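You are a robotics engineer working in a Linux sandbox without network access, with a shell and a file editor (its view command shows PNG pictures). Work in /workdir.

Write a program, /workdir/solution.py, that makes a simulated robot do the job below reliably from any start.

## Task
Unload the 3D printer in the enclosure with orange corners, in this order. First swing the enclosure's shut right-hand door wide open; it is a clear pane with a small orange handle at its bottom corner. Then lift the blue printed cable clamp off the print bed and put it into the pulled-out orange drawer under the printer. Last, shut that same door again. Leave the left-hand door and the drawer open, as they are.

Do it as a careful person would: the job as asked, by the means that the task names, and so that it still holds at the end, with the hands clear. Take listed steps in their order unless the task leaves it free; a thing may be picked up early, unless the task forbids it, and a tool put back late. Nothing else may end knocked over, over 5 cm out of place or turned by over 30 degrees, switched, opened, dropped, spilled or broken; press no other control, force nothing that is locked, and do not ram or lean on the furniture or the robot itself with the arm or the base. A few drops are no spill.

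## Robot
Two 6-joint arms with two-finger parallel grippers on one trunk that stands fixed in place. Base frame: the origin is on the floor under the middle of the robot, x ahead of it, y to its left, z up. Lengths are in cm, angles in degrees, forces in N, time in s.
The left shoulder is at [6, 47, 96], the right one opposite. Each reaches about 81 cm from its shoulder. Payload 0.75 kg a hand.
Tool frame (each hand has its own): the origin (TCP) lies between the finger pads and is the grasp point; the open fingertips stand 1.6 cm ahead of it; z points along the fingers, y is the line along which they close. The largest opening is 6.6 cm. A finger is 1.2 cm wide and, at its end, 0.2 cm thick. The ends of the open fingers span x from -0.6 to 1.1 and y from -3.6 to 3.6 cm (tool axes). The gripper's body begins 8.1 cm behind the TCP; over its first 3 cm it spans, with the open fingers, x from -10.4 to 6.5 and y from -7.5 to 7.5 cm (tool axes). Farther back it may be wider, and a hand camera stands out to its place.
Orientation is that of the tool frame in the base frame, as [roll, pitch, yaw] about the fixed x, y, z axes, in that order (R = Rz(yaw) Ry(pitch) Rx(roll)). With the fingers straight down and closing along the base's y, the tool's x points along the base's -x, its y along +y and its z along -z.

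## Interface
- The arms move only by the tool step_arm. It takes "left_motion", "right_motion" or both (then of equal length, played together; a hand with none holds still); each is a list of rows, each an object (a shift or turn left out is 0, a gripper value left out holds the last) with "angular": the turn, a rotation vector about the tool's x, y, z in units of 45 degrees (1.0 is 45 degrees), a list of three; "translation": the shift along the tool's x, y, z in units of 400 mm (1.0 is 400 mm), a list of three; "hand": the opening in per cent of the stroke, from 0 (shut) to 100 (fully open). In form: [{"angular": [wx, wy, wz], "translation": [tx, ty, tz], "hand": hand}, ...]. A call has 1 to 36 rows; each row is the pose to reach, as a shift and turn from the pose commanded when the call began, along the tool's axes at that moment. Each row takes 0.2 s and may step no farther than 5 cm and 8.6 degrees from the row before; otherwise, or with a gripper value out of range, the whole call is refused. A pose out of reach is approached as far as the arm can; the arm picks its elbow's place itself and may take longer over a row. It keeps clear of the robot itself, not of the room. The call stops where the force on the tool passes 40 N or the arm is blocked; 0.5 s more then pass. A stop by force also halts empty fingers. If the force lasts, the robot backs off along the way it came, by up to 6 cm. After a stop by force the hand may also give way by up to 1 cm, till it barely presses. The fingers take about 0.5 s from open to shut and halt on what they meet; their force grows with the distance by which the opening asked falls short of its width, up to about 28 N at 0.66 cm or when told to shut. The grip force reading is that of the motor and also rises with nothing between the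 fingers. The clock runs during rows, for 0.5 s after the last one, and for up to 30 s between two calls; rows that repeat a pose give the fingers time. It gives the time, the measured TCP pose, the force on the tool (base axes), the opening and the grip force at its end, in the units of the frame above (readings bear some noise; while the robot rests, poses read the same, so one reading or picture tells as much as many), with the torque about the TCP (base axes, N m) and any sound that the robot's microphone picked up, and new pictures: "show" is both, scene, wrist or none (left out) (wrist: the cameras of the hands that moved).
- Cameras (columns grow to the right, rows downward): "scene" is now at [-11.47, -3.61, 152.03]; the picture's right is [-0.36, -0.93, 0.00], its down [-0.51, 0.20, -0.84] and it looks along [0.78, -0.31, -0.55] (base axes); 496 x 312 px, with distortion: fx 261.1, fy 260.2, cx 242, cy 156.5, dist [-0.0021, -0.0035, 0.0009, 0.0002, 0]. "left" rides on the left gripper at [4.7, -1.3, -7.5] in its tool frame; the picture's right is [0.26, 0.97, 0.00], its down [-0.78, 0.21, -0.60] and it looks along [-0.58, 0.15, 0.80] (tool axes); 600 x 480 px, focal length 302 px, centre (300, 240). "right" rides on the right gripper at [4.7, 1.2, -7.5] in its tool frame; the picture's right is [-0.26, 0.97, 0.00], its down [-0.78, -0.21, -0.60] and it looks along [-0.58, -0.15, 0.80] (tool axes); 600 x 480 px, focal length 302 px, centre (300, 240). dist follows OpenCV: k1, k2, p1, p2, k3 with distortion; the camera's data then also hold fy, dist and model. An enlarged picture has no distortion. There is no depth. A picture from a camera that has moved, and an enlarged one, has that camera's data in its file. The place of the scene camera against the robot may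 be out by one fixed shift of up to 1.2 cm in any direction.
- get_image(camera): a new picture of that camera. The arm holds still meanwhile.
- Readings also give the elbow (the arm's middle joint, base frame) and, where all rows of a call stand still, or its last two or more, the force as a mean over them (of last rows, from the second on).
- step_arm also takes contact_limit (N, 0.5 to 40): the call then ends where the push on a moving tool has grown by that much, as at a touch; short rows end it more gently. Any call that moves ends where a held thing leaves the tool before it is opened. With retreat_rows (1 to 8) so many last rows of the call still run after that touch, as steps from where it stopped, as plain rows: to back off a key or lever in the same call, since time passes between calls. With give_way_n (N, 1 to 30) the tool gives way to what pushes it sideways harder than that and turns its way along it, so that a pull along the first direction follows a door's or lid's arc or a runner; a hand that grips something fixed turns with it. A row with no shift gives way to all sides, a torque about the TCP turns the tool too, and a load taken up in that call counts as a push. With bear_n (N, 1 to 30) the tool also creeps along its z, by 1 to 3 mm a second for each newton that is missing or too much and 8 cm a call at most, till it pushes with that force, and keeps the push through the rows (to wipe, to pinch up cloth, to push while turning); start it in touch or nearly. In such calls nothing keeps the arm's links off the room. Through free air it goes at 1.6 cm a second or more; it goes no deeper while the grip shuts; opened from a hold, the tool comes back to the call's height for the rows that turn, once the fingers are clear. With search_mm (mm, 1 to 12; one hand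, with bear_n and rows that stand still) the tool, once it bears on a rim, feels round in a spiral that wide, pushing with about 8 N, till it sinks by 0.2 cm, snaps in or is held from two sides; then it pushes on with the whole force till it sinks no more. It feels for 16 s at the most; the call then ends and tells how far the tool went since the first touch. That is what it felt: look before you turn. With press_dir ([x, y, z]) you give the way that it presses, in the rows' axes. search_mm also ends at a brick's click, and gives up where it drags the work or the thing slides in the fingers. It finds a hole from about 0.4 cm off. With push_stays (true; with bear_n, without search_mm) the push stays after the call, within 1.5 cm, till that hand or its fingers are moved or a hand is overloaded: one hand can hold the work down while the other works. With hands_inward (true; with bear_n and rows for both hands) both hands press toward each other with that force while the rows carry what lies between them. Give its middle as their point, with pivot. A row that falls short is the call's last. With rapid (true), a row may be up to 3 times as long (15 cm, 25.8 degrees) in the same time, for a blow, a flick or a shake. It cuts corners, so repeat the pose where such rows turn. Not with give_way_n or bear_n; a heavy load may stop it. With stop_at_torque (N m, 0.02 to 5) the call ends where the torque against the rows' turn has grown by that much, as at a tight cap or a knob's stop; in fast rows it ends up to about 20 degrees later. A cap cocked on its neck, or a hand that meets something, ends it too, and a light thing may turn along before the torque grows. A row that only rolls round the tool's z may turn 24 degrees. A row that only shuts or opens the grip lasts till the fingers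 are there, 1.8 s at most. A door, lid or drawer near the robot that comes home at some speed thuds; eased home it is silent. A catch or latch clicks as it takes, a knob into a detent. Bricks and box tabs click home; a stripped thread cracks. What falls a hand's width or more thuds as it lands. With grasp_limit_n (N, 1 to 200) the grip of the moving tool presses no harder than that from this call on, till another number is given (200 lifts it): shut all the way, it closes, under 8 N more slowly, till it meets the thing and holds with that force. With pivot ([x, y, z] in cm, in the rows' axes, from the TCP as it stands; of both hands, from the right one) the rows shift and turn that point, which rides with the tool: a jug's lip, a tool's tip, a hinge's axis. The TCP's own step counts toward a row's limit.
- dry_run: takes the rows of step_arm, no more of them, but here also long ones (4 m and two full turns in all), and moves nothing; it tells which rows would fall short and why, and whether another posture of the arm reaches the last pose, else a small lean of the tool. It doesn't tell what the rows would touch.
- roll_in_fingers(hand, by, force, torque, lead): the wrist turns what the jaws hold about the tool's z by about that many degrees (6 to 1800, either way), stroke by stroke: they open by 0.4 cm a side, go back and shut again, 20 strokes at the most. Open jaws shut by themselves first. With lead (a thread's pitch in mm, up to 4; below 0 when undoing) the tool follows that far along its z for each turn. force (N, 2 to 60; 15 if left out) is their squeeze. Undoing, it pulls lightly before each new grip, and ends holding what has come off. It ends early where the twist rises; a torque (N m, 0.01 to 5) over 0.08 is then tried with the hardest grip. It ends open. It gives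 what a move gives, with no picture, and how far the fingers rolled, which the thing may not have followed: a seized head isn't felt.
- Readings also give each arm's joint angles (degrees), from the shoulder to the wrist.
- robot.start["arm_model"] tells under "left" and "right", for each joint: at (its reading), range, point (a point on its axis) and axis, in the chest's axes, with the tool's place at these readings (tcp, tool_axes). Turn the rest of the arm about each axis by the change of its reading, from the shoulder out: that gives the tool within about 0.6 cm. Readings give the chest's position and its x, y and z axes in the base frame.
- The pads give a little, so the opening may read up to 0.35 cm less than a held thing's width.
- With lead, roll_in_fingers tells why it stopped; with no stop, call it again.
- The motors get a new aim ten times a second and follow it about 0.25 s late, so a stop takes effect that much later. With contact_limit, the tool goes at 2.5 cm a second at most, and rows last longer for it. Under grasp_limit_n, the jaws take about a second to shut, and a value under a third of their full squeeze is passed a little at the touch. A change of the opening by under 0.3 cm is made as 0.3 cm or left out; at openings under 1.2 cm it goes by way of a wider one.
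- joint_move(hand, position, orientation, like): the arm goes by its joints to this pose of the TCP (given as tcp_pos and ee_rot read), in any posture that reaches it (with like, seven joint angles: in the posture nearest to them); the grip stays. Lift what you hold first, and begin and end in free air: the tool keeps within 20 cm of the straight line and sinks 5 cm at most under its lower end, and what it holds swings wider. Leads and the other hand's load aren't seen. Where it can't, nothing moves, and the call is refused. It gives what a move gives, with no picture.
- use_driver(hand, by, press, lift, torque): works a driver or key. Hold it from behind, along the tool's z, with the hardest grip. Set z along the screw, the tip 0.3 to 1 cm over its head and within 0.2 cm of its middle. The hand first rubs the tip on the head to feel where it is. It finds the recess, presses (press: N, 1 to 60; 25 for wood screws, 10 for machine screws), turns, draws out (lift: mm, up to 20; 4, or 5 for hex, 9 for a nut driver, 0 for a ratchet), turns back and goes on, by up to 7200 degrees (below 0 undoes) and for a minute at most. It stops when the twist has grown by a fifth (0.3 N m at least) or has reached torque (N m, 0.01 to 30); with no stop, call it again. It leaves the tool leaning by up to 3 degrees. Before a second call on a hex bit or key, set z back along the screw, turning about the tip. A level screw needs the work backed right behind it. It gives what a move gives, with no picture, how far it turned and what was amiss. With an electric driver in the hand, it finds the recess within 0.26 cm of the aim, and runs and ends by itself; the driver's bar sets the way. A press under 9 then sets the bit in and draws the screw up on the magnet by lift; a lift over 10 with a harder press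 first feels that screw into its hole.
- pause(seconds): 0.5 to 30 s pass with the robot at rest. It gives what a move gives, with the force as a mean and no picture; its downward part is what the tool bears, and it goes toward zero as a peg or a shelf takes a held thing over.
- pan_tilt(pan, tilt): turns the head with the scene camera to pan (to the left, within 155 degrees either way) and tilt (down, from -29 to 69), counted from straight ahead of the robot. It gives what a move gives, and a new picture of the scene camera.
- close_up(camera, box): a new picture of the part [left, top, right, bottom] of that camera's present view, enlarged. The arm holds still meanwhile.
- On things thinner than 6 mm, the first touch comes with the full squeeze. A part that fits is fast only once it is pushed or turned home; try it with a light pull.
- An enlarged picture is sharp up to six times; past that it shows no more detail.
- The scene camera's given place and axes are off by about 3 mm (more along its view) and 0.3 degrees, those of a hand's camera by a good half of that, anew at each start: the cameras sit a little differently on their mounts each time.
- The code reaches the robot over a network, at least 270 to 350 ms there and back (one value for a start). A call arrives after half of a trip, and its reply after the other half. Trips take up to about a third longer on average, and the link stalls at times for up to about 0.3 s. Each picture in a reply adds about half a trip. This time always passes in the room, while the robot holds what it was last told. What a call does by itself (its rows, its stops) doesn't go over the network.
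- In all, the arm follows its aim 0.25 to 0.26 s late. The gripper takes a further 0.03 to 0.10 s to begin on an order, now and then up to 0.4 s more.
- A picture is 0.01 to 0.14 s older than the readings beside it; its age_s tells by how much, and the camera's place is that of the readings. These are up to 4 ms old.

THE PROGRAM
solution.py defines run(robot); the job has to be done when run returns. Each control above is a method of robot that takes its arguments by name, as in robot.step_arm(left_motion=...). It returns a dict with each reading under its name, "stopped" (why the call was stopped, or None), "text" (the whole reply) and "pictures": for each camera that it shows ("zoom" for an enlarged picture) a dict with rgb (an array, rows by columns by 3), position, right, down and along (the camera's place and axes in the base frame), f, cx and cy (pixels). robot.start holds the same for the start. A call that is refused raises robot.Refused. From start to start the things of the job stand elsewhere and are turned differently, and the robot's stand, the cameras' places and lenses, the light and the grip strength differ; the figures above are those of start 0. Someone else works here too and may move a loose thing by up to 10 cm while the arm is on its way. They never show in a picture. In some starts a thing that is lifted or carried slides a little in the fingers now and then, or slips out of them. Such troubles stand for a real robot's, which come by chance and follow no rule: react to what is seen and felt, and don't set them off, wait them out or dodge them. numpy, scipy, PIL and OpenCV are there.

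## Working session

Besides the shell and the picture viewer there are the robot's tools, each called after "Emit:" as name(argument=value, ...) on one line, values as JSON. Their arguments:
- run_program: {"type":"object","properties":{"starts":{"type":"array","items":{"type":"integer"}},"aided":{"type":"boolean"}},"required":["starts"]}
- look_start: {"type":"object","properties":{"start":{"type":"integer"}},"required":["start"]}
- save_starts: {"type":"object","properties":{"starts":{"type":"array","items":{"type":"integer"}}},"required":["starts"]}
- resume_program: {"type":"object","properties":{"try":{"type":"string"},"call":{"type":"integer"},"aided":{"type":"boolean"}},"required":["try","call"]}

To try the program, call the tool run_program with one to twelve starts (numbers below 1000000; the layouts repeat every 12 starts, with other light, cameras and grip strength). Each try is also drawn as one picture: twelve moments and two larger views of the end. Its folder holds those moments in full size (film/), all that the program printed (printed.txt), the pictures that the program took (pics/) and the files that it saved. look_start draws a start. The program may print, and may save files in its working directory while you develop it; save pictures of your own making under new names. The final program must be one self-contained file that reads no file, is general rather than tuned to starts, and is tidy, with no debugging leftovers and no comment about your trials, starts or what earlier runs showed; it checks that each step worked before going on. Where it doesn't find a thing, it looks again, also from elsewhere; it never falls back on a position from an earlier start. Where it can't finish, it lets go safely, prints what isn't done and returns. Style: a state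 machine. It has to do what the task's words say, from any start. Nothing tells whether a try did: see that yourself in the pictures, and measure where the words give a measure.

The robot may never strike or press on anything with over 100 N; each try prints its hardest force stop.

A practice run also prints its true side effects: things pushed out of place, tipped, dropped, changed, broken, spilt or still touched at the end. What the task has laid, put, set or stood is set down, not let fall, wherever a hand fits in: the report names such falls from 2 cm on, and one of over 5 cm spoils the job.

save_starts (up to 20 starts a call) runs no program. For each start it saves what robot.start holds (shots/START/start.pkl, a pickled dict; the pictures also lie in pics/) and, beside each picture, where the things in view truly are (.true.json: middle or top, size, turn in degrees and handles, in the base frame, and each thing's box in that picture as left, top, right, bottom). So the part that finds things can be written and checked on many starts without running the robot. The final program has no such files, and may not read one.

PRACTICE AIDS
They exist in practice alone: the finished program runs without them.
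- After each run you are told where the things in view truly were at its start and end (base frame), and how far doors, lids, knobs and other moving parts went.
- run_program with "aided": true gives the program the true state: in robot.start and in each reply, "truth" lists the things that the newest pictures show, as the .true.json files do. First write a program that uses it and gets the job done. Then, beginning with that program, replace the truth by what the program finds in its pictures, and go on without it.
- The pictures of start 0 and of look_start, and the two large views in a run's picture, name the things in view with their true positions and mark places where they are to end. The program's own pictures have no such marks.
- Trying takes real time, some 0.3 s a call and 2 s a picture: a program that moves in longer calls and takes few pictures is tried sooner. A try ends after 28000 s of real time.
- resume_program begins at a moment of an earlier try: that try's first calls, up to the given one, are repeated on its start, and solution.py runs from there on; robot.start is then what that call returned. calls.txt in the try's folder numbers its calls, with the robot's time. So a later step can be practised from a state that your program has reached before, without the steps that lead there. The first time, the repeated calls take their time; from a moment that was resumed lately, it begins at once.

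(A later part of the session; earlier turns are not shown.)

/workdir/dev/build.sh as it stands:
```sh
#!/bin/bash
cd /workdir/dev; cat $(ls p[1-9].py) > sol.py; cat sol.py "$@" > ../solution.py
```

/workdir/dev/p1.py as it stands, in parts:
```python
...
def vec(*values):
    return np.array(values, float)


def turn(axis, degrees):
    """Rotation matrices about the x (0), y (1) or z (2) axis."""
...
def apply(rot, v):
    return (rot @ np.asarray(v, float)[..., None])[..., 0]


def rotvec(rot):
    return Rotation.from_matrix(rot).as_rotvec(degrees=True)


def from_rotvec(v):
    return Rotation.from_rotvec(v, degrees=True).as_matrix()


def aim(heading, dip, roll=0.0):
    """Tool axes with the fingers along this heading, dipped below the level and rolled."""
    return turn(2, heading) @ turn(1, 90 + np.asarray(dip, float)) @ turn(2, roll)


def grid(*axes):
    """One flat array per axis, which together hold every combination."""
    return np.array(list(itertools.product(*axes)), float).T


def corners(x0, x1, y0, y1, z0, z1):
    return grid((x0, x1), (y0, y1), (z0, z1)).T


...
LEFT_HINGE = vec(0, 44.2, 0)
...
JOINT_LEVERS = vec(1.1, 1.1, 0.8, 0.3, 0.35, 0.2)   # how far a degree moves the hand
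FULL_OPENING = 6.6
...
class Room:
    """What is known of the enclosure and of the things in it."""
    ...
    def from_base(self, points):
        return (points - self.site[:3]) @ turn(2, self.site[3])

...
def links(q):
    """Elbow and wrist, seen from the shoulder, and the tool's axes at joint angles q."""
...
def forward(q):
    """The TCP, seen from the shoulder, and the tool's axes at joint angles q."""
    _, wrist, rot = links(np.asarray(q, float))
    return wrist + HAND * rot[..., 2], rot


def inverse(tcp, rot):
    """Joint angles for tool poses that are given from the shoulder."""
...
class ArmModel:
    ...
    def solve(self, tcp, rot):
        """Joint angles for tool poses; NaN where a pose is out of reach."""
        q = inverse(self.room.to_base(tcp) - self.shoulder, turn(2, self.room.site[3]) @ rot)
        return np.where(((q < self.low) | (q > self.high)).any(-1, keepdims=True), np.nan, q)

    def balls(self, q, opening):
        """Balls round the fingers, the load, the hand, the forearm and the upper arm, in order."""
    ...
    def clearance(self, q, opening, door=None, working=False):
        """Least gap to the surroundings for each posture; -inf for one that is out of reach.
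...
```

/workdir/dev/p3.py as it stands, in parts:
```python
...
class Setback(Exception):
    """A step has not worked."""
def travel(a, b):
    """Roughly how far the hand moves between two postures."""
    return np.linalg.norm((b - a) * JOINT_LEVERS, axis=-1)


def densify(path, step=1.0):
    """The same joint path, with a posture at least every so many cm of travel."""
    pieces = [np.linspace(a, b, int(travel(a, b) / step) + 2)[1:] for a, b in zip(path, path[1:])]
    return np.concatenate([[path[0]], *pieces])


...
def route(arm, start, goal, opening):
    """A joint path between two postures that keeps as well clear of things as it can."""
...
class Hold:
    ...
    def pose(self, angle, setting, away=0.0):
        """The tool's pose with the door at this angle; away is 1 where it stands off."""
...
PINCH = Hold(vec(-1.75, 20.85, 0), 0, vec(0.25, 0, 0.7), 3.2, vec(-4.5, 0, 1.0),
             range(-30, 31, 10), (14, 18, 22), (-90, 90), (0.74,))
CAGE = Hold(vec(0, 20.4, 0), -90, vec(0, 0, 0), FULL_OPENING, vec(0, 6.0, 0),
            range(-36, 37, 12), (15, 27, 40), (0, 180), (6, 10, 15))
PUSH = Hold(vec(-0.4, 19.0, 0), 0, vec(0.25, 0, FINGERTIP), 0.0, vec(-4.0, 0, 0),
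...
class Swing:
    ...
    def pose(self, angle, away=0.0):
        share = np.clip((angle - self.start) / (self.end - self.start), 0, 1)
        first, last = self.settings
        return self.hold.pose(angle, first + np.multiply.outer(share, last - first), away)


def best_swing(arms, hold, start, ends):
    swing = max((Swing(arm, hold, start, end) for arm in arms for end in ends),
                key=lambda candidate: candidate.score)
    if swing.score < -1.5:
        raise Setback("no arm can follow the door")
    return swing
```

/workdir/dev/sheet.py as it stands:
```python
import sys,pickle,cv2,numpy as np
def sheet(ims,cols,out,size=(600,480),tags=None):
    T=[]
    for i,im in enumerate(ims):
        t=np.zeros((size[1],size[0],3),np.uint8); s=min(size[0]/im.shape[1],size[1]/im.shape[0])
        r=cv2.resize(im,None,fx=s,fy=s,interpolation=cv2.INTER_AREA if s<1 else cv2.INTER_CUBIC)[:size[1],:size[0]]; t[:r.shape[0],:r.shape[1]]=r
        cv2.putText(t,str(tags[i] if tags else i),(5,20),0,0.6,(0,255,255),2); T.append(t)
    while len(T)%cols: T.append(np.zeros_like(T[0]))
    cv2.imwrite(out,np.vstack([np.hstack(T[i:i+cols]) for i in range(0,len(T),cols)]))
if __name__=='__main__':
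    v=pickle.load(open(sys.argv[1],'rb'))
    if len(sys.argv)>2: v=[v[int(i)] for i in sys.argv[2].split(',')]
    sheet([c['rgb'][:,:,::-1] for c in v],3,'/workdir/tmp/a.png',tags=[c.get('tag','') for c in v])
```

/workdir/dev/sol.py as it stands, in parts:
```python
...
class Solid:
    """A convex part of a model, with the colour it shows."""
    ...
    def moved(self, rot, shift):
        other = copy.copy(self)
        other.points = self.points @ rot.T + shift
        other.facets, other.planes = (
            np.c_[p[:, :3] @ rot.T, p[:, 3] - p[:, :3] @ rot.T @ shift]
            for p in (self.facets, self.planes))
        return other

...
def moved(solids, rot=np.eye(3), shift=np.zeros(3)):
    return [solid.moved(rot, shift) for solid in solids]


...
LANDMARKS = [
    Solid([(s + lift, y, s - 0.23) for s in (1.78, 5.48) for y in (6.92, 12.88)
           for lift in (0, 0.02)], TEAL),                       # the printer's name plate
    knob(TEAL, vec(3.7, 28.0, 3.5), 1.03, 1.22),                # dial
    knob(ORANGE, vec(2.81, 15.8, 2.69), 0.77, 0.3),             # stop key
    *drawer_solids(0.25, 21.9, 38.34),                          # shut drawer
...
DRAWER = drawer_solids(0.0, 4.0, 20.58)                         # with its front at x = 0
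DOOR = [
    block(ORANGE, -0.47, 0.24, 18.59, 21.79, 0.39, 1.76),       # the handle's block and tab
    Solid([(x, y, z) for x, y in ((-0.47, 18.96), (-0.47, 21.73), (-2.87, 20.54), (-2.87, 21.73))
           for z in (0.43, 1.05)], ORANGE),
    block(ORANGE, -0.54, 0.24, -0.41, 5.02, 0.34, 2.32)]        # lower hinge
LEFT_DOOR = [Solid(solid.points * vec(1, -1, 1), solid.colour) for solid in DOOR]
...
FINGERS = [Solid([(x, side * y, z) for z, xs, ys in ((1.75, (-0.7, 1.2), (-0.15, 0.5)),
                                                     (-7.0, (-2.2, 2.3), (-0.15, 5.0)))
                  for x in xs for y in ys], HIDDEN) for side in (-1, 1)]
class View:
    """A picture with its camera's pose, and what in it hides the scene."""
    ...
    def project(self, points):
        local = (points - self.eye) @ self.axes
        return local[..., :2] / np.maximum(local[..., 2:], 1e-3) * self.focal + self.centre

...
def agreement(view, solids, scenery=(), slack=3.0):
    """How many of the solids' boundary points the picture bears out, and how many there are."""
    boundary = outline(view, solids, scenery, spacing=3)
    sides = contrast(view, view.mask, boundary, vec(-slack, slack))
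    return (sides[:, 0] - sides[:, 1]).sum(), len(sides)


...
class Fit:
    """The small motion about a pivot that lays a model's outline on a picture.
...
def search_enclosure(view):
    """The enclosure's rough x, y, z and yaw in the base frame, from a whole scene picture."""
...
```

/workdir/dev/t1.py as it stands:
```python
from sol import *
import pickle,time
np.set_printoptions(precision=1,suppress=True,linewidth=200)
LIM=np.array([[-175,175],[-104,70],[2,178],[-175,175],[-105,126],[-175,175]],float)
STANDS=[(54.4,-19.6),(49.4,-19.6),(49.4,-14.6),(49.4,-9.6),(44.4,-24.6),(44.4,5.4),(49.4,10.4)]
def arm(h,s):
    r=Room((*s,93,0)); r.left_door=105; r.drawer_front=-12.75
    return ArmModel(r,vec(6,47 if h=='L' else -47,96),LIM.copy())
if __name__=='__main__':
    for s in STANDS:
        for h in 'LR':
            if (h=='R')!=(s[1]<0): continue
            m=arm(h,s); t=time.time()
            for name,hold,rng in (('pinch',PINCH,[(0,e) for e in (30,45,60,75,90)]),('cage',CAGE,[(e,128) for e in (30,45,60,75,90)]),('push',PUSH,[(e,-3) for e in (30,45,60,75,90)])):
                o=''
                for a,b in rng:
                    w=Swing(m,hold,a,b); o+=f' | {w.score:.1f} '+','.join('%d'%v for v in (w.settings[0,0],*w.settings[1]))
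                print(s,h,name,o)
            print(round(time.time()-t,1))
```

```bash
cd /workdir/dev; sed -i 's/range(-36, 37, 12), (15, 27, 40), (0, 180), (6, 10, 15))/range(-45, 46, 9), (5, 15, 27, 40), (0, 180), (6, 10, 15))/' p3.py
cat > p4.py <<'EOF'


# -------------------------------------------------------------------------------------- moving

def friction_leads(q):
    """How far each joint's command has to lead its reading while it goes down, and up."""
    elbow, wrist, _ = links(q)
    stretch = (elbow[:2] + 1.2 * wrist[:2]) @ turn(2, q[0])[:2, 0] / 90
    return np.array([(-0.25, -0.8 - 1.4 * max(stretch, 0), -0.7, -0.35, -0.5, -0.35),
                     (0.25, 0.55, 0.4, 0.35, 0.5, 0.35)])


class Arm(ArmModel):
    """A real arm: it allows for its joints' friction and for the error of their readings."""

    def __init__(self, robot, hand, room):
        model = robot.start["arm_model"][hand]
        super().__init__(room, np.add(robot.start["chest position"], model["point"][1]),
                         np.delete(model["range"], 2, axis=0))
        self.robot, self.hand = robot, hand
        self.offsets = np.zeros(6)      # true joint angles less their readings
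        self.mount = np.zeros(6)        # shift and turn of the hand's camera on its mount
        self.sightings = []
        self.lead_changes = np.zeros((2, 6))
        self.rising = np.ones(6, int)
        self.opening = FULL_OPENING
        self.note(robot.start)
        self.command = self.reading

    def note(self, reply):
        self.reply = reply
        self.width = reply[f"{self.hand}_grip_width"]
        self.force = np.array(reply[f"{self.hand}_wrist_force"])
        rot = Rotation.from_euler("xyz", reply[f"{self.hand}_ee_rot"], degrees=True).as_matrix()
        self.reading = inverse(np.array(reply[f"{self.hand}_tcp_pos"]) - self.shoulder, rot)

    @property
    def q(self):
        return self.reading + self.offsets

    def lead(self, q):
        return (friction_leads(q) + self.lead_changes)[self.rising, range(6)]

    def send(self, commands, **options):
        """Play joint commands as rows. Tells why the arm was stopped, if it was."""
        rows = [self.command]
        for command in commands:
            (p0, p1), (r0, r1) = forward([rows[-1], command])
            parts = max(np.linalg.norm(p1 - p0) / 4.5, np.linalg.norm(rotvec(r0.T @ r1)) / 7.5)
            rows.extend(np.linspace(rows[-1], command, int(parts) + 2)[1:])
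        for first in range(1, len(rows), 36):
            part = rows[first:first + 36]
            (origin, axes), (tcps, rots) = forward(self.command), forward(part)
            motion = [{"translation": shift.tolist(), "angular": twist.tolist(),
                       "hand": 100 * self.opening / FULL_OPENING}
                      for shift, twist in zip((tcps - origin) @ axes / 40,
                                              rotvec(axes.T @ rots) / 45)]
            self.note(self.robot.step_arm(**{f"{self.hand}_motion": motion}, **options))
            if self.reply["stopped"]:
                self.command = self.reading
                return self.reply["stopped"]
            self.command = part[-1]
        return None

    def follow(self, path, pace, touching=False):
        """Go along a joint path, by pace cm a row (a number or a function of the postures)."""
        path = densify(path, 0.25)
        paces = np.broadcast_to(pace(path) if callable(pace) else pace, len(path))
        times = np.r_[0, np.cumsum(travel(path[:-1], path[1:]) / paces[1:] + 1e-9)]
        rows = np.linspace(0, times[-1], int(times[-1]) + 2)[1:]
        commands, turned = [], np.zeros(6)
        extreme = path[0]
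        for q in np.array([np.interp(rows, times, joint) for joint in path.T]).T:
            sense = 2 * self.rising - 1
            reverses = (extreme - q) * sense > 0.12 / JOINT_LEVERS
            advance = np.where(reverses, np.abs(q - extreme), np.maximum((q - extreme) * sense, 0))
            turned = np.where(reverses, 0, turned) + advance
            extreme = np.where(advance > 0, q, extreme)
            self.rising = self.rising ^ reverses
            commands.append(extreme - self.offsets + self.lead(q))
        stopped = self.send(commands + commands[-1:])
        if stopped:
            raise Setback(f"the {self.hand} arm was stopped ({stopped})")
        if not touching:
            miss = self.command - self.reading - self.lead(self.q)
            self.lead_changes[self.rising, range(6)] += np.where(turned > 0.1, miss, 0)

    def miss(self, goal):
        (p0, p1), (r0, r1) = forward([self.q, goal])
        return np.linalg.norm(p1 - p0) + 0.05 * np.linalg.norm(rotvec(r0.T @ r1))

    def settle(self, goal, tolerance=0.25):
        for _ in range(3):
            if self.miss(goal) > tolerance:
                self.follow([self.q, goal], 0.7)

    def reach(self, tcp, rot):
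        q = self.solve(tcp, rot)
        if np.isnan(q).any():
            raise Setback(f"a pose is out of the {self.hand} arm's reach")
        return q

    def go(self, goal):
        """Go to a posture through free air, slowly where it is tight."""
        def pace(q):
            return np.clip(self.clearance(q, self.opening), 1.0, 3.5)
        self.follow(route(self, self.q, goal, self.opening), pace)

    def glide(self, tcp, rot, pace=0.7, touching=False):
        """Take the tool straight to a pose nearby."""
        start, axes = self.pose(self.q)
        share = np.linspace(0, 1, 6)[1:, None]
        path = self.reach(start + share * (tcp - start),
                          axes @ from_rotvec(share * rotvec(axes.T @ rot)))
        self.follow([self.q, *path], pace, touching)
        if not touching:
            self.settle(path[-1])

    def grip(self, opening, force=200):
        self.opening = opening
        self.send([self.command] * 3, grasp_limit_n=force)

    def look(self):
        """A picture of the hand's camera, placed where the camera is believed to be."""
        tcp, rot = forward(self.reading)
        view = View(self.robot.get_image(camera=self.hand)["pictures"][self.hand])
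        view = view.moved(rot.T, -rot.T @ (tcp + self.shoulder))
        self.camera = view.eye, view.axes
        view.eye, view.axes = self.mounted(self.mount)
        view.covers = [finger.moved(np.eye(3), vec(0, side * self.width / 2, 0))
                       for finger, side in zip(FINGERS, (-1, 1))]
        return view.moved(*self.pose(self.q)[::-1])

    def mounted(self, mount):
        eye, axes = self.camera
        return eye + axes @ mount[:3], axes @ from_rotvec(mount[3:])


class Calibration:
    """Joint offsets, camera mounts and the enclosure's site, from what the hands have seen."""

    SITE_SPREAD = vec(0.8, 0.8, 0.5, 0.7)
    ARM_SPREAD = vec(0.5, 0.5, 0.5, 2.5, 2.5, 2.5, 0.17, 0.17, 0.3, 0.2, 0.2, 0.2)
    POSE_NOISE = vec(0.12, 0.12, 0.12, 0.25, 0.25, 0.25)

    def __init__(self, room, arms):
        self.room, self.arms, self.first_site = room, arms, room.site.copy()
        self.values = np.zeros(4 + 12 * len(arms))
        self.spread = np.r_[self.SITE_SPREAD, np.tile(self.ARM_SPREAD, len(arms))]

    def add(self, arm, view, fit):
        """Take in a fit of the landmarks, made about the TCP, to a hand's picture."""
        seen = view.moved(*fit.inverse())
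        noise = np.linalg.inv(fit.information) + np.diag(self.POSE_NOISE ** 2)
        arm.sightings.append((arm.reading, seen.eye, seen.axes, fit.pivot,
                              np.linalg.inv(np.linalg.cholesky(noise))))
        self.values = least_squares(self.misses, self.values, x_scale=self.spread).x
        self.misses(self.values)

    def misses(self, values):
        self.room.site = self.first_site + values[:4]
        misses = [values / self.spread]
        for arm, own in zip(self.arms, values[4:].reshape(-1, 12)):
            arm.offsets, arm.mount = own[:6], own[6:]
            if arm.sightings:
                readings, eyes, axes, pivots, weights = map(np.array, zip(*arm.sightings))
                tcp, rot = arm.pose(readings + arm.offsets)
                eye, view_axes = arm.mounted(arm.mount)
                error = rot @ view_axes @ axes.transpose(0, 2, 1)
                shift = tcp + rot @ eye + apply(error, pivots - eyes) - pivots
                miss = apply(weights, np.c_[shift, rotvec(error)])
                miss[-1] *= 2
                misses.append(miss.ravel())
        return np.concatenate(misses)


class Head:
    """The scene camera, with its own idea of where the enclosure stands."""

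    def __init__(self, robot):
        self.robot = robot
        self.picture = robot.start["pictures"]["scene"]
        self.rot, self.shift = np.eye(3), np.zeros(3)

    def turn_to(self, pan, tilt):
        self.picture = self.robot.pan_tilt(pan=float(pan), tilt=float(tilt))["pictures"]["scene"]

    def face(self, point):
        x, y, z = (point - self.shift) @ self.rot - self.picture["position"]
        self.turn_to(np.degrees(np.arctan2(y, x)), np.degrees(np.arctan2(-z, np.hypot(x, y))))

    def whole_view(self):
        return View(self.picture).moved(self.rot, self.shift)

    def close_view(self, points):
        view = self.whole_view()
        pixels = np.clip(view.project(points), 0, view.size - 1)
        box = [*np.floor(pixels.min(0)), *np.ceil(pixels.max(0))]
        reply = self.robot.close_up(camera="scene", box=[int(edge) for edge in box])
        return View(reply["pictures"]["zoom"]).moved(self.rot, self.shift)

    def find_enclosure(self):
        """Whether the present picture shows the enclosure."""
        site = search_enclosure(View(self.picture))
        self.rot = turn(2, -site[3])
        self.shift = -self.rot @ site[:3]
        return self.align(self.whole_view(), 40)

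    def align(self, view, least_support):
        fit = Fit(view, LANDMARKS, vec(0, 20, 0), (1.5, 1.5, 1, 0.3, 0.3, 3), search=False)
        if fit.support < least_support or fit.share < 0.45:
            return False
        rot, shift = fit.inverse()
        self.rot, self.shift = rot @ self.rot, rot @ self.shift + shift
        return True

    def site(self):
        middle = vec(0, 20, 0)
        yaw = -rotvec(self.rot)[2]
        return vec(*((middle - self.shift) @ self.rot - turn(2, yaw) @ middle), yaw)
EOF
cat > p5.py <<'EOF'


# ------------------------------------------------------------------------------------- the job

class Job:
    def __init__(self, robot):
        self.robot, self.head = robot, Head(robot)

    def door_model(self, angle):
        return moved(DOOR, turn(2, angle))

    def drawer_model(self, front):
        return moved(DRAWER, shift=vec(front, 0, 0))

    def survey(self):
        head = self.head
        for pan in (None, 0, -35, 35):
            if pan is not None:
                head.turn_to(pan, 35)
            if head.find_enclosure():
                break
        else:
            raise Setback("the enclosure is not in sight")
        self.room = room = Room(head.site())
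        self.arms = [Arm(self.robot, hand, room) for hand in ("left", "right")]
        head.face(vec(-8, 16, 4))
        self.measure_left_door()
        for arm in self.arms:
            self.rest(arm)
        if not head.align(head.close_view(corners(-3, 3, -4, 48, -10, 6)), 100):
            raise Setback("the enclosure's front is hidden")
        room.site = head.site()
        self.calibration = Calibration(room, self.arms)
        self.measure_left_door()
        front = best_setting(head.close_view(corners(-17, 0, 4, 21, -10, -5)), self.drawer_model,
                             np.arange(-17, -6, 0.15), LANDMARKS)
        if front is None:
            raise Setback("the pulled-out drawer is not in sight")
        room.drawer_front = front
        self.measure_door()

    def measure_left_door(self):
        view = self.head.close_view(corners(-22, 0, 36, 58, 0, 2))
        angle = best_setting(view, lambda a: moved(LEFT_DOOR, turn(2, -a), LEFT_HINGE),
                             np.arange(60, 131, 0.7), LANDMARKS)
        if angle is not None:
            self.room.left_door = angle

    def measure_door(self):
        view = self.head.close_view(apply(turn(2, np.arange(0, 131, 10)), vec(0, 23, 1)))
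        scenery = LANDMARKS + self.drawer_model(self.room.drawer_front)
        angle = best_setting(view, self.door_model, np.arange(-2, 133, 0.7), scenery, 2)
        if angle is None:
            raise Setback("the door's handle is not in sight")
        self.room.door = max(angle, 0)

    def use(self, arm):
        """Make an arm the working one."""
        idle = self.arms[arm is self.arms[0]]
        centres, radii = idle.balls(idle.q[None], idle.opening)
        arm.other_arm = np.c_[centres[0], radii]
        return arm

    def rest(self, arm):
        """Fold an arm up, out of the other one's way and out of the head's view."""
        self.use(arm)
        waist, shoulder, roll = grid(range(-60, 61, 10), (-55, -45, -35), (-90, -45, 0, 45, 90))
        q = np.c_[waist, shoulder, 70 - shoulder, 0 * roll, 0 * roll + 100, roll]
        score = np.minimum(arm.clearance(q, FULL_OPENING), 3.5) - 0.01 * np.abs(waist)
        arm.go(q[(score - 0.002 * np.abs(roll) - 0.005 * np.abs(shoulder + 45)).argmax()])

    def sight(self, arm):
        """Look with a hand, and correct the arm's calibration by the landmarks in the picture."""
        room, view = self.room, arm.look()
        spread = (1.2,) * 3 + (4,) * 3 if not arm.sightings else (0.5,) * 3 + (1.2,) * 3
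        door = self.door_model(room.door)
        solids = LANDMARKS + self.drawer_model(room.drawer_front) + (door if room.door < 1 else [])
        fit = Fit(view, solids, arm.pose(arm.q)[0], spread, door if room.door >= 1 else [],
                  search=not arm.sightings)
        if fit.support < 40 or fit.share < 0.5:
            return view, False
        self.calibration.add(arm, view, fit)
        return view.moved(*fit.inverse()), True

    def calibrate(self, arm):
        """Show the enclosure's front to a hand that has not seen it yet."""
        x, y, heading, dip = grid((-14, -11, -8), range(8, 36, 4), range(-60, 61, 10), (30, 45))
        tcp = np.c_[x, y, 0 * x + 10]
        q = arm.solve(tcp, aim(heading, dip))
        off_panel = np.degrees(np.arctan2(18 - y, 4 - x)) - heading
        score = (np.minimum(arm.clearance(q, FULL_OPENING), 3.5) - np.abs(off_panel) / 20
                 - np.abs(heading) / 60 - np.nan_to_num(np.abs(q[:, 3])) / 90)
        for best in np.argsort(-score)[:12:4]:
            if arm.sightings:
                return
            arm.go(q[best])
            self.sight(arm)
        if not arm.sightings:
            raise Setback(f"the {arm.hand} hand's camera does not make out the enclosure")
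EOF
cat > dbg.py <<'EOF'


# ---- dev only
import pickle, time
np.set_printoptions(precision=2, suppress=True, linewidth=200)
LOG = {'moves': [], 'views': []}
TRUTH = {}
def keep(view, tag, solids=(), scenery=(), **more):
    LOG['views'].append(dict(tag=tag, rgb=view.rgb, eye=view.eye, axes=view.axes, focal=view.focal, centre=view.centre, covers=[s.points for s in view.covers],
                             outline=outline(view, solids, scenery, 3)[1] if len(solids) else np.zeros((0, 2)), **more))
_note = Arm.note
def note(self, reply):
    _note(self, reply)
    for t in reply.get('truth', []) or []: TRUTH[t['name']] = t
Arm.note = note
_follow = Arm.follow
def follow(self, path, pace, touching=False):
    q0 = self.reading
    try: _follow(self, path, pace, touching)
    finally:
        LOG['moves'].append(dict(hand=self.hand, q0=q0, q=self.reading, cmd=self.command, rising=self.rising.copy(), goal=path[-1] - self.offsets, touching=touching, F=self.force, t=self.reply['t'], stopped=self.reply['stopped']))
        p, R = self.pose(self.q); g = self.pose(path[-1])[0]
        snd = [l for l in self.reply['text'].split('\n') if 'sound' in l.lower() or 'click' in l or 'thud' in l]
        print(f"  {self.hand[0]} t={self.reply['t']:.0f} p={p} miss={p - g} dq={self.q - path[-1]} F={self.force} w={self.width} {'T' if touching else ''} {self.reply['stopped'] or ''} {snd or ''}")
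Arm.follow = follow
_Fit = Fit.__init__
def fit_init(self, view, solids, pivot, spread, scenery=(), search=True):
    _Fit(self, view, solids, pivot, spread, scenery, search)
    print('  fit', len(LOG['views']), self.motion, self.support, round(self.share, 2))
    keep(view.moved(*self.inverse()), 'fit%d' % len(LOG['views']), solids, scenery)
Fit.__init__ = fit_init
_best = best_setting
def best_setting(view, model, settings, scenery, slack=3.0):
    r = _best(view, model, settings, scenery, slack)
    print('  setting', len(LOG['views']), r)
    keep(view, 'set%d' % len(LOG['views']), model(r) if r is not None else [], scenery)
    return r
_add = Calibration.add
def add(self, arm, view, fit):
    _add(self, arm, view, fit)
    print('  calib site', self.room.site, 'off', arm.offsets, 'mount', arm.mount, 'chi', round(float((self.misses(self.values) ** 2).sum()), 1))
Calibration.add = add
def dump():
    for v in LOG['views']: v['jpg'] = cv2.imencode('.jpg', v.pop('rgb')[:, :, ::-1], [1, 97])[1]
    pickle.dump(LOG, open('log.pkl', 'wb'))
EOF
cat > e4.py <<'EOF'

def run(robot):
    try: explore(robot)
    finally: dump()
def explore(robot):
    job=Job(robot); job.survey(); room=job.room
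    print('site',room.site,'door',room.door,room.left_door,room.drawer_front)
    for a in job.arms: job.use(a)
    sw=best_swing(job.arms,PINCH,0,(60,)); arm=job.use(sw.arm); print(arm.hand,sw.settings,sw.score)
    job.calibrate(arm)
    arm.grip(4.0)
    arm.go(arm.reach(*sw.pose(0,1.0))); job.sight(arm); arm.glide(*sw.pose(0,.4)); job.sight(arm); arm.grip(2.6)
    arm.glide(*sw.pose(0)); keep(arm.look(),'in',DOOR)
    arm.grip(0); print('w',arm.width,arm.reply['text']); keep(arm.look(),'shut',DOOR)
    def ang():
        p,R=arm.pose(arm.q); c=p+R@PINCH.contact; return np.degrees(np.arctan2(c[1],c[0])-np.arctan2(20.85,-1.75)),np.hypot(*c[:2]),c[2]
    last=0
    for a in (2,4,6,8,10,13,16,20,30,45,60):
        arm.follow(arm.reach(*sw.pose(np.linspace(last,a,5))),.6,True); last=a; print(a,np.array(ang()))
        if a in (4,10,20,60): keep(arm.look(),'a%d'%a,job.door_model(ang()[0]))
    arm.grip(3.2); arm.glide(*sw.pose(60,1.0)); job.measure_door(); robot.pause(seconds=5); job.measure_door()
    sw=best_swing([arm],CAGE,room.door,(128,)); print(sw.settings,sw.score)
    arm.grip(6.6); arm.go(arm.reach(*sw.pose(room.door,1.0))); keep(arm.look(),'cage0',job.door_model(room.door))
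    arm.glide(*sw.pose(room.door)); keep(arm.look(),'cage1',job.door_model(room.door)); arm.grip(2.8)
    arm.follow(arm.reach(*sw.pose(np.linspace(room.door,128,15))),.8,True); keep(arm.look(),'cage2',job.door_model(126))
    arm.grip(6.6); arm.glide(*sw.pose(126,1.0)); room.door=126; job.rest(arm); job.measure_door()
    keep(job.head.close_view(corners(4,29,6,33,6.5,8)),'bed')
    keep(job.head.close_view(corners(-13,0,4,21,-10,-5)),'drawer')
    c=room.from_base(np.array([t for t in robot.start['truth'] if 'clamp' in t['name']][0]['centre']))
    keep(job.head.close_view(c+corners(-4,4,-4,4,-1,1)),'clamp')
    for d,hd,dip in ((vec(-3,-3,6),30,30),(vec(-2,2,5),-10,35),(vec(-1,-1,4),20,60),(vec(-2,4,3),-40,30),(vec(-5,0,3),0,20)):
        q=arm.solve(c+d,aim(hd,dip))
        if arm.clearance(q[None],6.6)[0]>2: arm.go(q); keep(job.sight(arm)[0],'cl')
EOF
cat > show.py <<'EOF'
import sys,pickle,cv2,numpy as np,glob
from sheet import sheet
def load(run):
    return pickle.load(open(glob.glob(f'/workdir/runs/{int(run):03d}_*/log.pkl')[0],'rb'))
if __name__=='__main__':
    V=load(sys.argv[1])['views']; idx=range(len(V))
    if len(sys.argv)>2: idx=[int(i) for i in sys.argv[2].split(',')]
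    ims=[]
    for i in idx:
        v=V[i]; im=cv2.imdecode(v['jpg'],1); im=(255*(im/255.)**.75).astype(np.uint8)
        for p in v['outline']: cv2.circle(im,tuple(np.round(p).astype(int).tolist()),0,(0,255,0),-1)
        ims.append(im)
    n=len(ims); cols=2 if n<=4 else 3 if n<=9 else 4
    sheet(ims,cols,'/workdir/tmp/a.png',size=(600,480) if n<=6 else (450,360) if n<=9 else (400,300),tags=[f"{i} {V[i]['tag']}" for i in idx])
EOF
./build.sh dbg.py e4.py; python3 t1.py | grep -E "cage"
```

```text
(54.4, -19.6) R cage  | 1.4 45,-27,5,0,6 | 2.1 18,-36,5,0,6 | 2.2 0,-36,15,0,6 | 2.2 0,-36,5,0,6 | 2.2 0,-36,5,0,6
(49.4, -19.6) R cage  | 1.5 45,-27,15,0,6 | 2.1 18,-36,5,0,6 | 2.2 0,-36,5,0,6 | 2.2 0,-36,5,0,6 | 2.2 0,-36,5,0,6
(49.4, -14.6) R cage  | -inf -45,-45,5,0,6 | 2.0 36,-18,5,0,10 | 2.2 9,-27,15,0,6 | 2.3 0,-27,5,0,6 | 2.3 0,-27,5,0,6
(49.4, -9.6) R cage  | -inf -45,-45,5,0,6 | 2.0 45,-9,5,0,6 | 2.1 18,-27,5,0,6 | 2.4 0,-18,5,0,10 | 2.4 0,-18,5,0,10
(44.4, -24.6) R cage  | 1.1 27,-45,27,180,6 | 1.3 0,-45,27,180,6 | 1.3 0,-45,27,180,6 | 1.3 0,-45,27,180,6 | 1.3 0,-45,27,180,6
(44.4, 5.4) L cage  | 1.8 36,-45,5,0,6 | 2.0 18,-45,5,0,6 | 2.1 0,-45,5,0,6 | 2.1 0,-45,5,0,6 | 2.0 -18,-45,15,0,6
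(49.4, 10.4) L cage  | 1.9 45,-36,5,0,6 | 2.1 27,-27,5,0,6 | 2.2 0,-36,15,0,15 | 2.2 0,-27,5,0,6 | 2.3 0,-27,5,0,6
```

Emit:
run_program(starts=[1], aided=true)

```text
start 1: the program crashed; ended at 158 s after 63 calls; force stops 0; side effects: none; picture: runs/007_start1/film.png
truly, at the start (base frame, cm): orange enclosure right door middle [49.4, 21.1, 114.6], turned to 0.0 degrees (shut 0.0, open 130.0); blue cable clamp middle [63.2, 23.1, 100.5], turned -140.0 degrees; orange tool drawer middle [45.3, 22.6, 84.0], slid to 13.0 (shut 0.0, open 16.0); black enclosure right door middle [54.0, -57.0, 123.0], turned to 0.0 degrees (shut 0.0, open 130.0); orange enclosure left door middle [39.1, 57.4, 114.6], turned to 105.0 degrees (shut 0.0, open 130.0); black enclosure left door middle [44.3, -21.1, 123.0], turned to 99.0 degrees (shut 0.0, open 130.0); black enclosure printer stop key middle [56.3, -52.0, 100.3], slid to -0.0 (shut 0.0, open 0.2); black enclosure printer dial middle [56.9, -39.8, 101.4], turned to -50.0 degrees (shut -50.0, open 50.0); black enclosure printer start key middle [57.8, -52.0, 101.9], slid to -0.0 (shut 0.0, open 0.2); orange enclosure printer stop key middle [52.1, 26.2, 95.8], slid to -0.0 (shut 0.0, open 0.2); orange enclosure printer dial middle [52.7, 38.4, 96.9], turned to -50.0 degrees (shut -50.0, open 50.0); orange enclosure printer start key middle [53.6, 26.2, 97.4], slid to -0.0 (shut 0.0, open 0.2); hex key middle [41.0, 22.8, 83.3], turned -86.0 degrees; black enclosure power button middle [53.6, -20.0, 102.6], slid to -0.0 (shut 0.0, open 0.3); stubby screwdriver middle [47.5, 22.8, 84.7], turned -95.0 degrees; orange enclosure power button middle [49.0, 57.7, 97.9], slid to -0.0 (shut 0.0, open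 0.3)
truly, at the end (base frame, cm): orange enclosure right door middle [41.0, 3.8, 114.6], turned to 127.9 degrees (shut 0.0, open 130.0); blue cable clamp middle [63.2, 23.1, 100.5], turned -140.0 degrees; orange tool drawer middle [45.3, 22.6, 84.0], slid to 13.0 (shut 0.0, open 16.0); orange enclosure left door middle [39.1, 57.4, 114.6], turned to 105.0 degrees (shut 0.0, open 130.0); orange enclosure power button middle [49.0, 57.7, 97.9], slid to -0.0 (shut 0.0, open 0.3); black enclosure left door middle [44.3, -21.1, 123.0], turned to 99.0 degrees (shut 0.0, open 130.0); black enclosure right door middle [54.0, -57.0, 123.0], turned to 0.0 degrees (shut 0.0, open 130.0); orange enclosure printer dial middle [52.7, 38.4, 96.9], turned to -50.0 degrees (shut -50.0, open 50.0); black enclosure printer stop key middle [56.3, -52.0, 100.3], slid to -0.0 (shut 0.0, open 0.2); black enclosure printer dial middle [56.9, -39.8, 101.4], turned to -50.0 degrees (shut -50.0, open 50.0); black enclosure printer start key middle [57.8, -52.0, 101.9], slid to -0.0 (shut 0.0, open 0.2); orange enclosure printer stop key middle [52.1, 26.2, 95.8], slid to -0.0 (shut 0.0, open 0.2); orange enclosure printer start key middle [53.6, 26.2, 97.4], slid to -0.0 (shut 0.0, open 0.2); hex key middle [41.0, 22.8, 83.3], turned -86.0 degrees; black enclosure power button middle [53.6, -20.0, 102.6], slid to -0.0 (shut 0.0, open 0.3)
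truly, parts that move: orange enclosure right door turns from 0 (shut) to 130 (open) degrees: 0 at the start, 0 to 127.9 on the way, 127.9 at the end; orange tool drawer slides from 0 (shut) to 160 (open) mm: 130 at the start, 130 to 130 on the way, 130 at the end; black enclosure right door turns from 0 (shut) to 130 (open) degrees: 0 at the start, 0 to 0 on the way, 0 at the end; orange enclosure left door turns from 0 (shut) to 130 (open) degrees: 105 at the start, 105 to 105 on the way, 105 at the end; black enclosure left door turns from 0 (shut) to 130 (open) degrees: 99 at the start, 99 to 99 on the way, 99 at the end; black enclosure printer stop key slides from 0 (shut) to 2 (open) mm: -0 at the start, -0 to -0 on the way, -0 at the end; black enclosure printer dial turns from -50 (shut) to 50 (open) degrees: -50 at the start, -50 to -50 on the way, -50 at the end; black enclosure printer start key slides from 0 (shut) to 2 (open) mm: -0 at the start, -0 to -0 on the way, -0 at the end
 l t=58 p=[-8.99 18.67  1.12] miss=[0.25 0.19 0.12] dq=[ 0.4   0.23 -0.19  0.47  0.38 -0.22] F=[-5.3 14.8  7. ] w=1.21 T  
20 [19.16 20.99  0.87]
  l t=64 p=[-12.02  16.84   1.15] miss=[0.31 0.24 0.15] dq=[ 0.49  0.27 -0.16  0.62  0.49 -0.13] F=[-4.  15.8  7.4] w=1.21 T  
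30 [28.94 20.95  0.9 ]
  l t=70 p=[-16.06  13.04   1.16] miss=[0.18 0.18 0.15] dq=[ 0.27  0.19 -0.09  0.47  0.56 -0.56] F=[-5.7 17.2  9.4] w=1.21 T  
45 [44.31 20.91  0.9 ]
  l t=78 p=[-18.96   8.26   1.15] miss=[0.08 0.04 0.15] dq=[ 0.    0.26 -0.17  0.6   0.61 -0.54] F=[-6.9 20.1  8.9] w=1.21 T  
60 [59.81 20.87  0.9 ]
  l t=84 p=[-21.15   4.27   1.5 ] miss=[ 0.14 -0.06 -0.5 ] dq=[ 0.04  0.84 -0.11  0.33 -0.22 -0.53] F=[-3.1 21.2  0.4] w=3.19   
  l t=85 p=[-21.3    4.23   1.85] miss=[-0.01 -0.1  -0.15] dq=[-0.02  0.38 -0.35 -0.07  0.11  0.28] F=[ 0.2  3.7 -7.9] w=3.19   
  setting 15 57.491273010448914
  setting 16 57.46230042753638
[[  9.   5.   0.   6.]
 [-36.   5.   0.   6.]] 2.14
  l t=105 p=[-22.2   13.85   6.62] miss=[ 0.06 -0.35  0.62] dq=[ 0.5  -0.36 -0.26  1.71  0.28 -0.21] F=[-3.6 -2.8  6.5] w=6.6   
  l t=111 p=[-17.26  10.93   5.96] miss=[-0.06 -0.04 -0.04] dq=[-0.05  0.12  0.11  0.28  0.19 -0.26] F=[-9.2  9.8  2.2] w=6.6   
  l t=139 p=[-16.13 -12.64   5.72] miss=[-0.06 -0.09 -0.28] dq=[-0.07  0.3  -0.12 -0.15 -0.09 -0.13] F=[-3.7 21.3  3.4] w=2.79 T  
  l t=145 p=[-21.36 -15.54   5.57] miss=[ 0.   -0.03 -0.43] dq=[ 0.    0.49 -0.14 -0.16  0.02 -0.14] F=[ 0.5 23.5  0.7] w=6.6   
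  l t=147 p=[-21.35 -15.59   5.9 ] miss=[ 0.01 -0.07 -0.1 ] dq=[ 0.01  0.25 -0.41 -0.2   0.02  0.25] F=[ 0.4  3.8 -8.4] w=6.6   
  l t=158 p=[-29.64  36.6   19.33] miss=[-0.21 -0.1   0.02] dq=[ 0.18 -0.9   0.41 -0.41 -0.32 -0.47] F=[ 7.3 -2.7  7.8] w=6.6   
  setting 20 None
Traceback (most recent call last):
  File "solution.py", line 1075, in run
    try: explore(robot)
         ~~~~~~~^^^^^^^
  File "solution.py", line 1098, in explore
    arm.grip(6.6); arm.glide(*sw.pose(126,1.0)); room.door=126; job.rest(arm); job.measure_door()
                                                                               ~~~~~~~~~~~~~~~~^^
  File "solution.py", line 982, in measure_door
    raise Setback("the door's handle is not in sight")
<run_path>.Setback: the door's handle is not in sight
```

```bash
cd /workdir; head -62 runs/007_start1/printed.txt | cut -c1-220; cd dev; python3 show.py 7 0,3,4,5,6,7,8,9,10,14,18,20
```

```text
  fit 0 [-0.08 -0.15  0.02  0.01 -0.   -0.21] 63 0.72
  setting 1 103.63467609267747
  l t=8 p=[-30.08  37.39  19.02] miss=[-0.15  0.32  0.02] dq=[ 1.84 -0.57  0.24 -0.42 -0.16  1.63] F=[ 6.4 -2.8 10.7] w=6.6   
  r t=11 p=[-29.56 -56.8   19.13] miss=[0.03 0.13 0.13] dq=[-0.2  -0.32 -0.05  0.53 -0.33 -0.01] F=[ 7.1  0.7 10.7] w=6.6   
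  fit 2 [-0.28 -0.21  0.2  -0.04 -0.01  0.23] 156 0.81
  setting 3 104.43635965970245
  setting 4 -12.79330713677882
  setting 5 0.39968378351919454
site [50.25  9.64 93.21  0.02] door 0.39968378351919454 104.43635965970245 -12.79330713677882
left [[10.   22.   90.    0.74]
 [ 0.   22.   90.    0.74]] 1.8573935699462891
  l t=18 p=[-10.96  23.98  10.2 ] miss=[ 0.04 -0.02  0.2 ] dq=[-0.01 -0.02 -0.37 -0.02  0.39 -0.39] F=[ 1.1 -0.3  8.7] w=6.6   
  fit 6 [-0.58  0.62 -0.57  0.01  2.25  1.45] 195 0.82
  calib site [50.19  9.94 93.21  0.19] off [-0.16 -0.05 -0.08 -0.05 -1.98  1.36] mount [-0.01 -0.    0.02 -0.   -0.02 -0.  ] chi 1.3
  l t=25 p=[-6.93 20.53  1.96] miss=[-0.08  0.04 -0.04] dq=[-0.2   0.12  0.12 -0.01  0.46  0.48] F=[ 2.3 -3.1  6.4] w=4.0   
  fit 7 [-0.05 -0.41 -0.08 -1.02 -1.41 -1.41] 211 0.78
  calib site [49.87 10.06 92.85 -0.35] off [ 0.16  0.02  0.12 -1.56 -2.02  3.05] mount [ 0.13 -0.    0.04  0.06 -0.06 -0.04] chi 6.0
  l t=28 p=[-4.65 19.06  1.48] miss=[-0.51 -1.43  0.08] dq=[-1.75 -0.3  -0.22 -0.37 -0.81  0.67] F=[-11.6   7.9   3.3] w=4.0   
  l t=30 p=[-4.14 20.31  1.23] miss=[ 0.01 -0.19 -0.17] dq=[-0.11  0.37  0.07  0.78  0.01 -1.33] F=[ 2.6 -2.8  6.7] w=4.0   
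  l t=31 p=[-4.18 20.75  1.01] miss=[-0.03  0.26 -0.39] dq=[ 0.25  0.36  0.17 -0.21 -0.06 -1.31] F=[ 8.9 -8.9 -8.5] w=4.0   
  l t=32 p=[-4.14 20.68  1.33] miss=[ 0.01  0.19 -0.08] dq=[ 0.13  0.01 -0.14 -0.87 -0.03  0.48] F=[ -1.1   1.7 -10.3] w=4.0   
  fit 8 [ 0.   -0.01 -0.11 -0.05 -0.47 -0.12] 195 0.74
  calib site [49.83 10.12 92.71 -0.41] off [ 0.19  0.01  0.25 -1.65 -2.14  3.14] mount [ 0.18 -0.01  0.05  0.1  -0.07 -0.05] chi 10.4
  l t=37 p=[-2.58 20.55  1.02] miss=[-0.23  0.06  0.02] dq=[-0.25 -0.38  0.18 -1.04 -0.02  0.71] F=[-18.8   8.3   3.9] w=2.57   
  l t=38 p=[-2.53 20.53  1.  ] miss=[-0.18  0.04 -0.  ] dq=[-0.2  -0.29  0.1  -0.94 -0.07  0.24] F=[-25.8  11.4   9.9] w=2.57   
w 1.24 t: 40.7
left_tcp_pos: [47.85, 30.61, 94.69]
left_ee_rot: [109.5, 2.2, 100.8]
left_wrist_force: [-23.4, 5.8, 10.0]
left_mean force: [-23.6, 7.32, 8.84]
left_ft_torque: [0.0, -0.16, 0.07]
left_grip_width: 1.24
left_gripper_force: 21.5
left_joint angles: [40.2, 10.5, 0.0, 129.7, -109.0, 50.1, 52.4]
left_elbow: [14.69, 39.7, 124.39]
right_tcp_pos: [20.52, -46.86, 112.0]
right_ee_rot: [179.5, 10.8, 179.8]
right_wrist_force: [2.5, 0.4, 1.5]
right_mean force: [3.14, 0.5, 1.31]
right_ft_torque: [-0.07, 0.04, -0.03]
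right_grip_width: 6.6
right_gripper_force: 0.1
right_joint angles: [0.0, -45.7, 0.0, 115.4, 0.5, 99.6, 0.2]
right_elbow: [-11.3, -47.01, 121.2]
left joints allow a turn about the tool's z of: [220.0, -120.0]
chest position: [-0.08, -0.02, 96.01]
chest axes: [[1.0, 0.0, 0.0007], [0.0, 1.0, -0.0001], [-0.0007, 0.0001, 1.0]]
head pan, tilt: [24.0, 42.9]
  l t=43 p=[-2.53 20.47  1.09] miss=[0.53 0.07 0.09] dq=[ 0.58  0.56 -0.88  0.27 -0.04  0.32] F=[0.3 9.1 3.2] w=1.24 T  
2 [ 0.54 20.94  0.83]
  l t=45 p=[-3.35 20.36  1.08] miss=[0.43 0.08 0.08] dq=[ 0.42  0.55 -0.82 -0.04  0.23 -0.23] F=[0.4 4.3 6.4] w=1.24 T  
4 [ 2.81 20.95  0.82]
  l t=47 p=[-4.05 20.25  1.11] miss=[0.43 0.11 0.1 ] dq=[ 0.49  0.5  -0.72  0.19  0.24 -0.6 ] F=[-1.5  7.1  6.4] w=1.24 T  
6 [ 4.78 20.96  0.85]
  l t=49 p=[-4.78 20.1   1.07] miss=[0.4  0.13 0.07] dq=[ 0.53  0.45 -0.56  0.4   0.16 -0.58] F=[-1.1  9.   5.5] w=1.24 T  
8 [ 6.85 20.96  0.81]
  l t=51 p=[-5.56 19.92  1.11] miss=[0.32 0.13 0.11] dq=[ 0.45  0.26 -0.47  0.16  0.14 -0.34] F=[-0.7  7.8  6.8] w=1.24 T  
10 [ 9.07 20.98  0.85]
  l t=54 p=[-6.68 19.59  1.09] miss=[0.24 0.13 0.09] dq=[ 0.28  0.37 -0.3   0.38  0.51 -0.64] F=[-4.9 11.3  6.9] w=1.21 T  
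13 [12.27 20.99  0.83]
  l t=56 p=[-7.63 19.26  1.12] miss=[0.29 0.19 0.11] dq=[ 0.49  0.19 -0.19  0.53  0.19 -0.3 ] F=[-5.  12.   7.1] w=1.21 T  
16 [15.07 21.    0.86]
```

View /workdir/tmp/a.png

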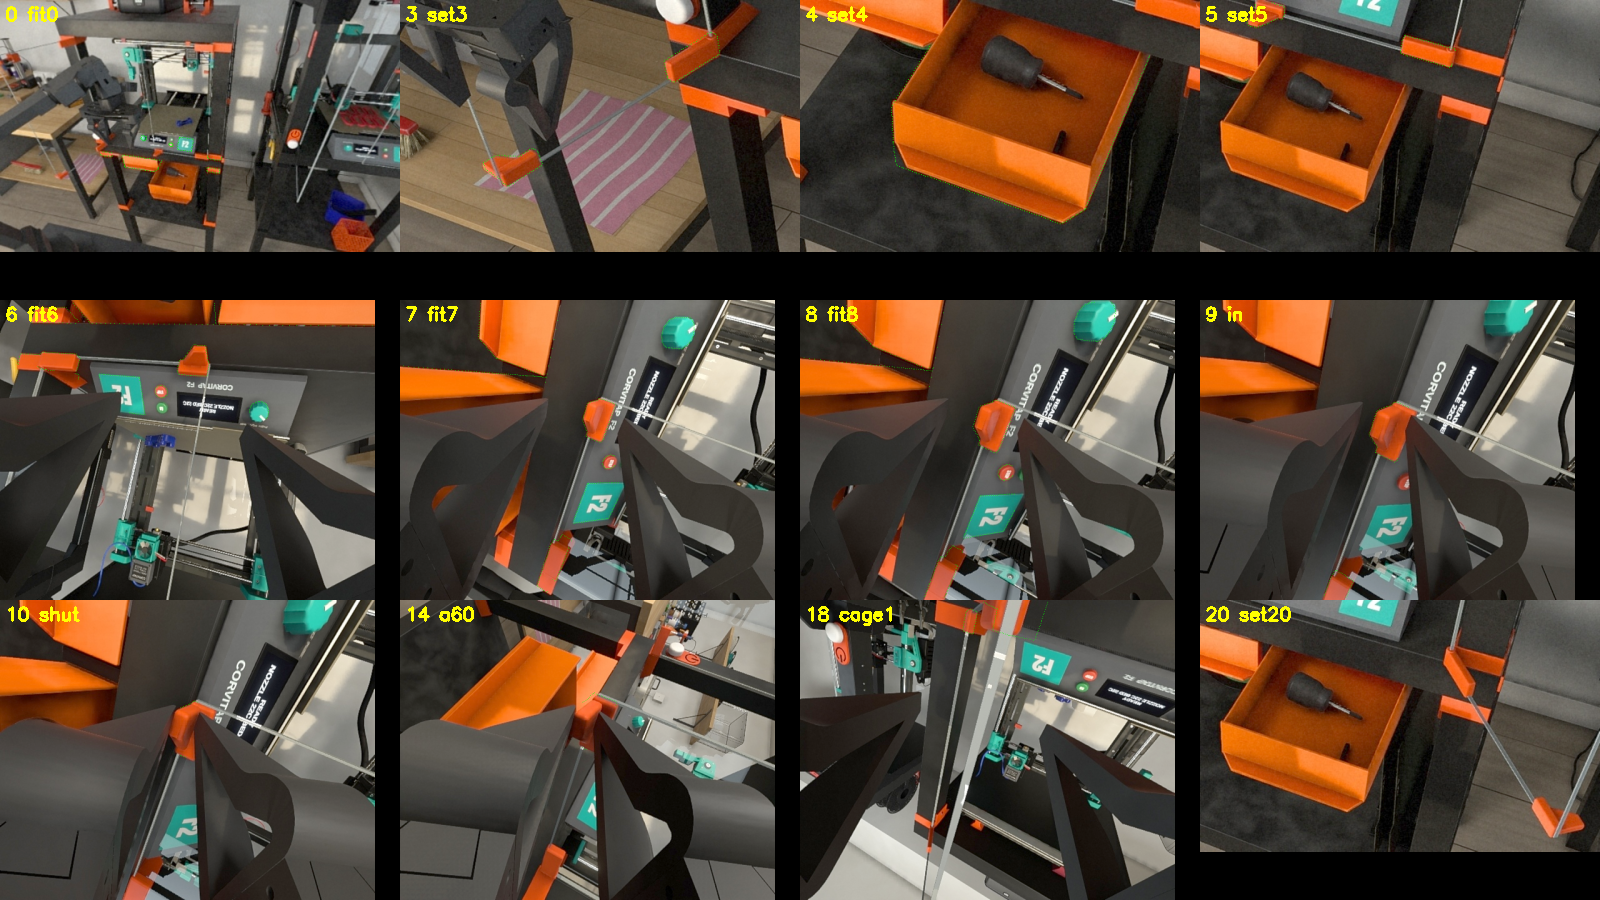

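```bash
cd /workdir/dev; cat >> show.py <<'EOF'
def view_of(v):
    import sol
    rgb=cv2.imdecode(v['jpg'],1)[:,:,::-1]
    w=sol.View(dict(rgb=rgb,f=v['focal'][0],fy=v['focal'][1],cx=v['centre'][0],cy=v['centre'][1],position=v['eye'],right=v['axes'][:,0],down=v['axes'][:,1],along=v['axes'][:,2]))
    w.covers=[sol.Solid(p,sol.HIDDEN) for p in v['covers']]
    return w
def overlay(w,solids,scenery=(),k=2,gamma=.75):
    import sol
    im=cv2.resize((255*(w.rgb[:,:,::-1]/255.)**gamma).astype(np.uint8),None,fx=k,fy=k,interpolation=cv2.INTER_CUBIC)
    if len(solids):
        for p in sol.outline(w,solids,scenery,2)[1]: cv2.circle(im,tuple(np.round((p+.5)*k-.5).astype(int).tolist()),1,(0,255,0),-1)
    return im
EOF
python3 - <<'EOF'
from sol import *
from show import *
np.set_printoptions(precision=2,suppress=True,linewidth=200)
V=load(7)['views']; w=view_of(V[20])
sc=LANDMARKS+moved(DRAWER,shift=vec(-12.8,0,0))
for a in (125,126,127,128,129,130): print(a,[np.array(agreement(w,moved(DOOR,turn(2,a)),sc,s)) for s in (2,3,4)])
cv2.imwrite('../tmp/a.png',overlay(w,sc+moved(DOOR,turn(2,127.9)),k=3))
EOF
```

```text
125 [array([  9.74, 110.  ]), array([ 29.81, 110.  ]), array([ 44.5, 110. ])]
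126 [array([ 23.39, 110.  ]), array([ 38.54, 110.  ]), array([ 59.06, 110.  ])]
127 [array([ 45.61, 111.  ]), array([ 61.89, 111.  ]), array([ 82.83, 111.  ])]
128 [array([ 27.76, 111.  ]), array([ 41.15, 111.  ]), array([ 60.12, 111.  ])]
129 [array([ 13.1, 110. ]), array([ 18.75, 110.  ]), array([ 24.75, 110.  ])]
130 [array([  9.74, 109.  ]), array([ 18.62, 109.  ]), array([ 23.59, 109.  ])]
```

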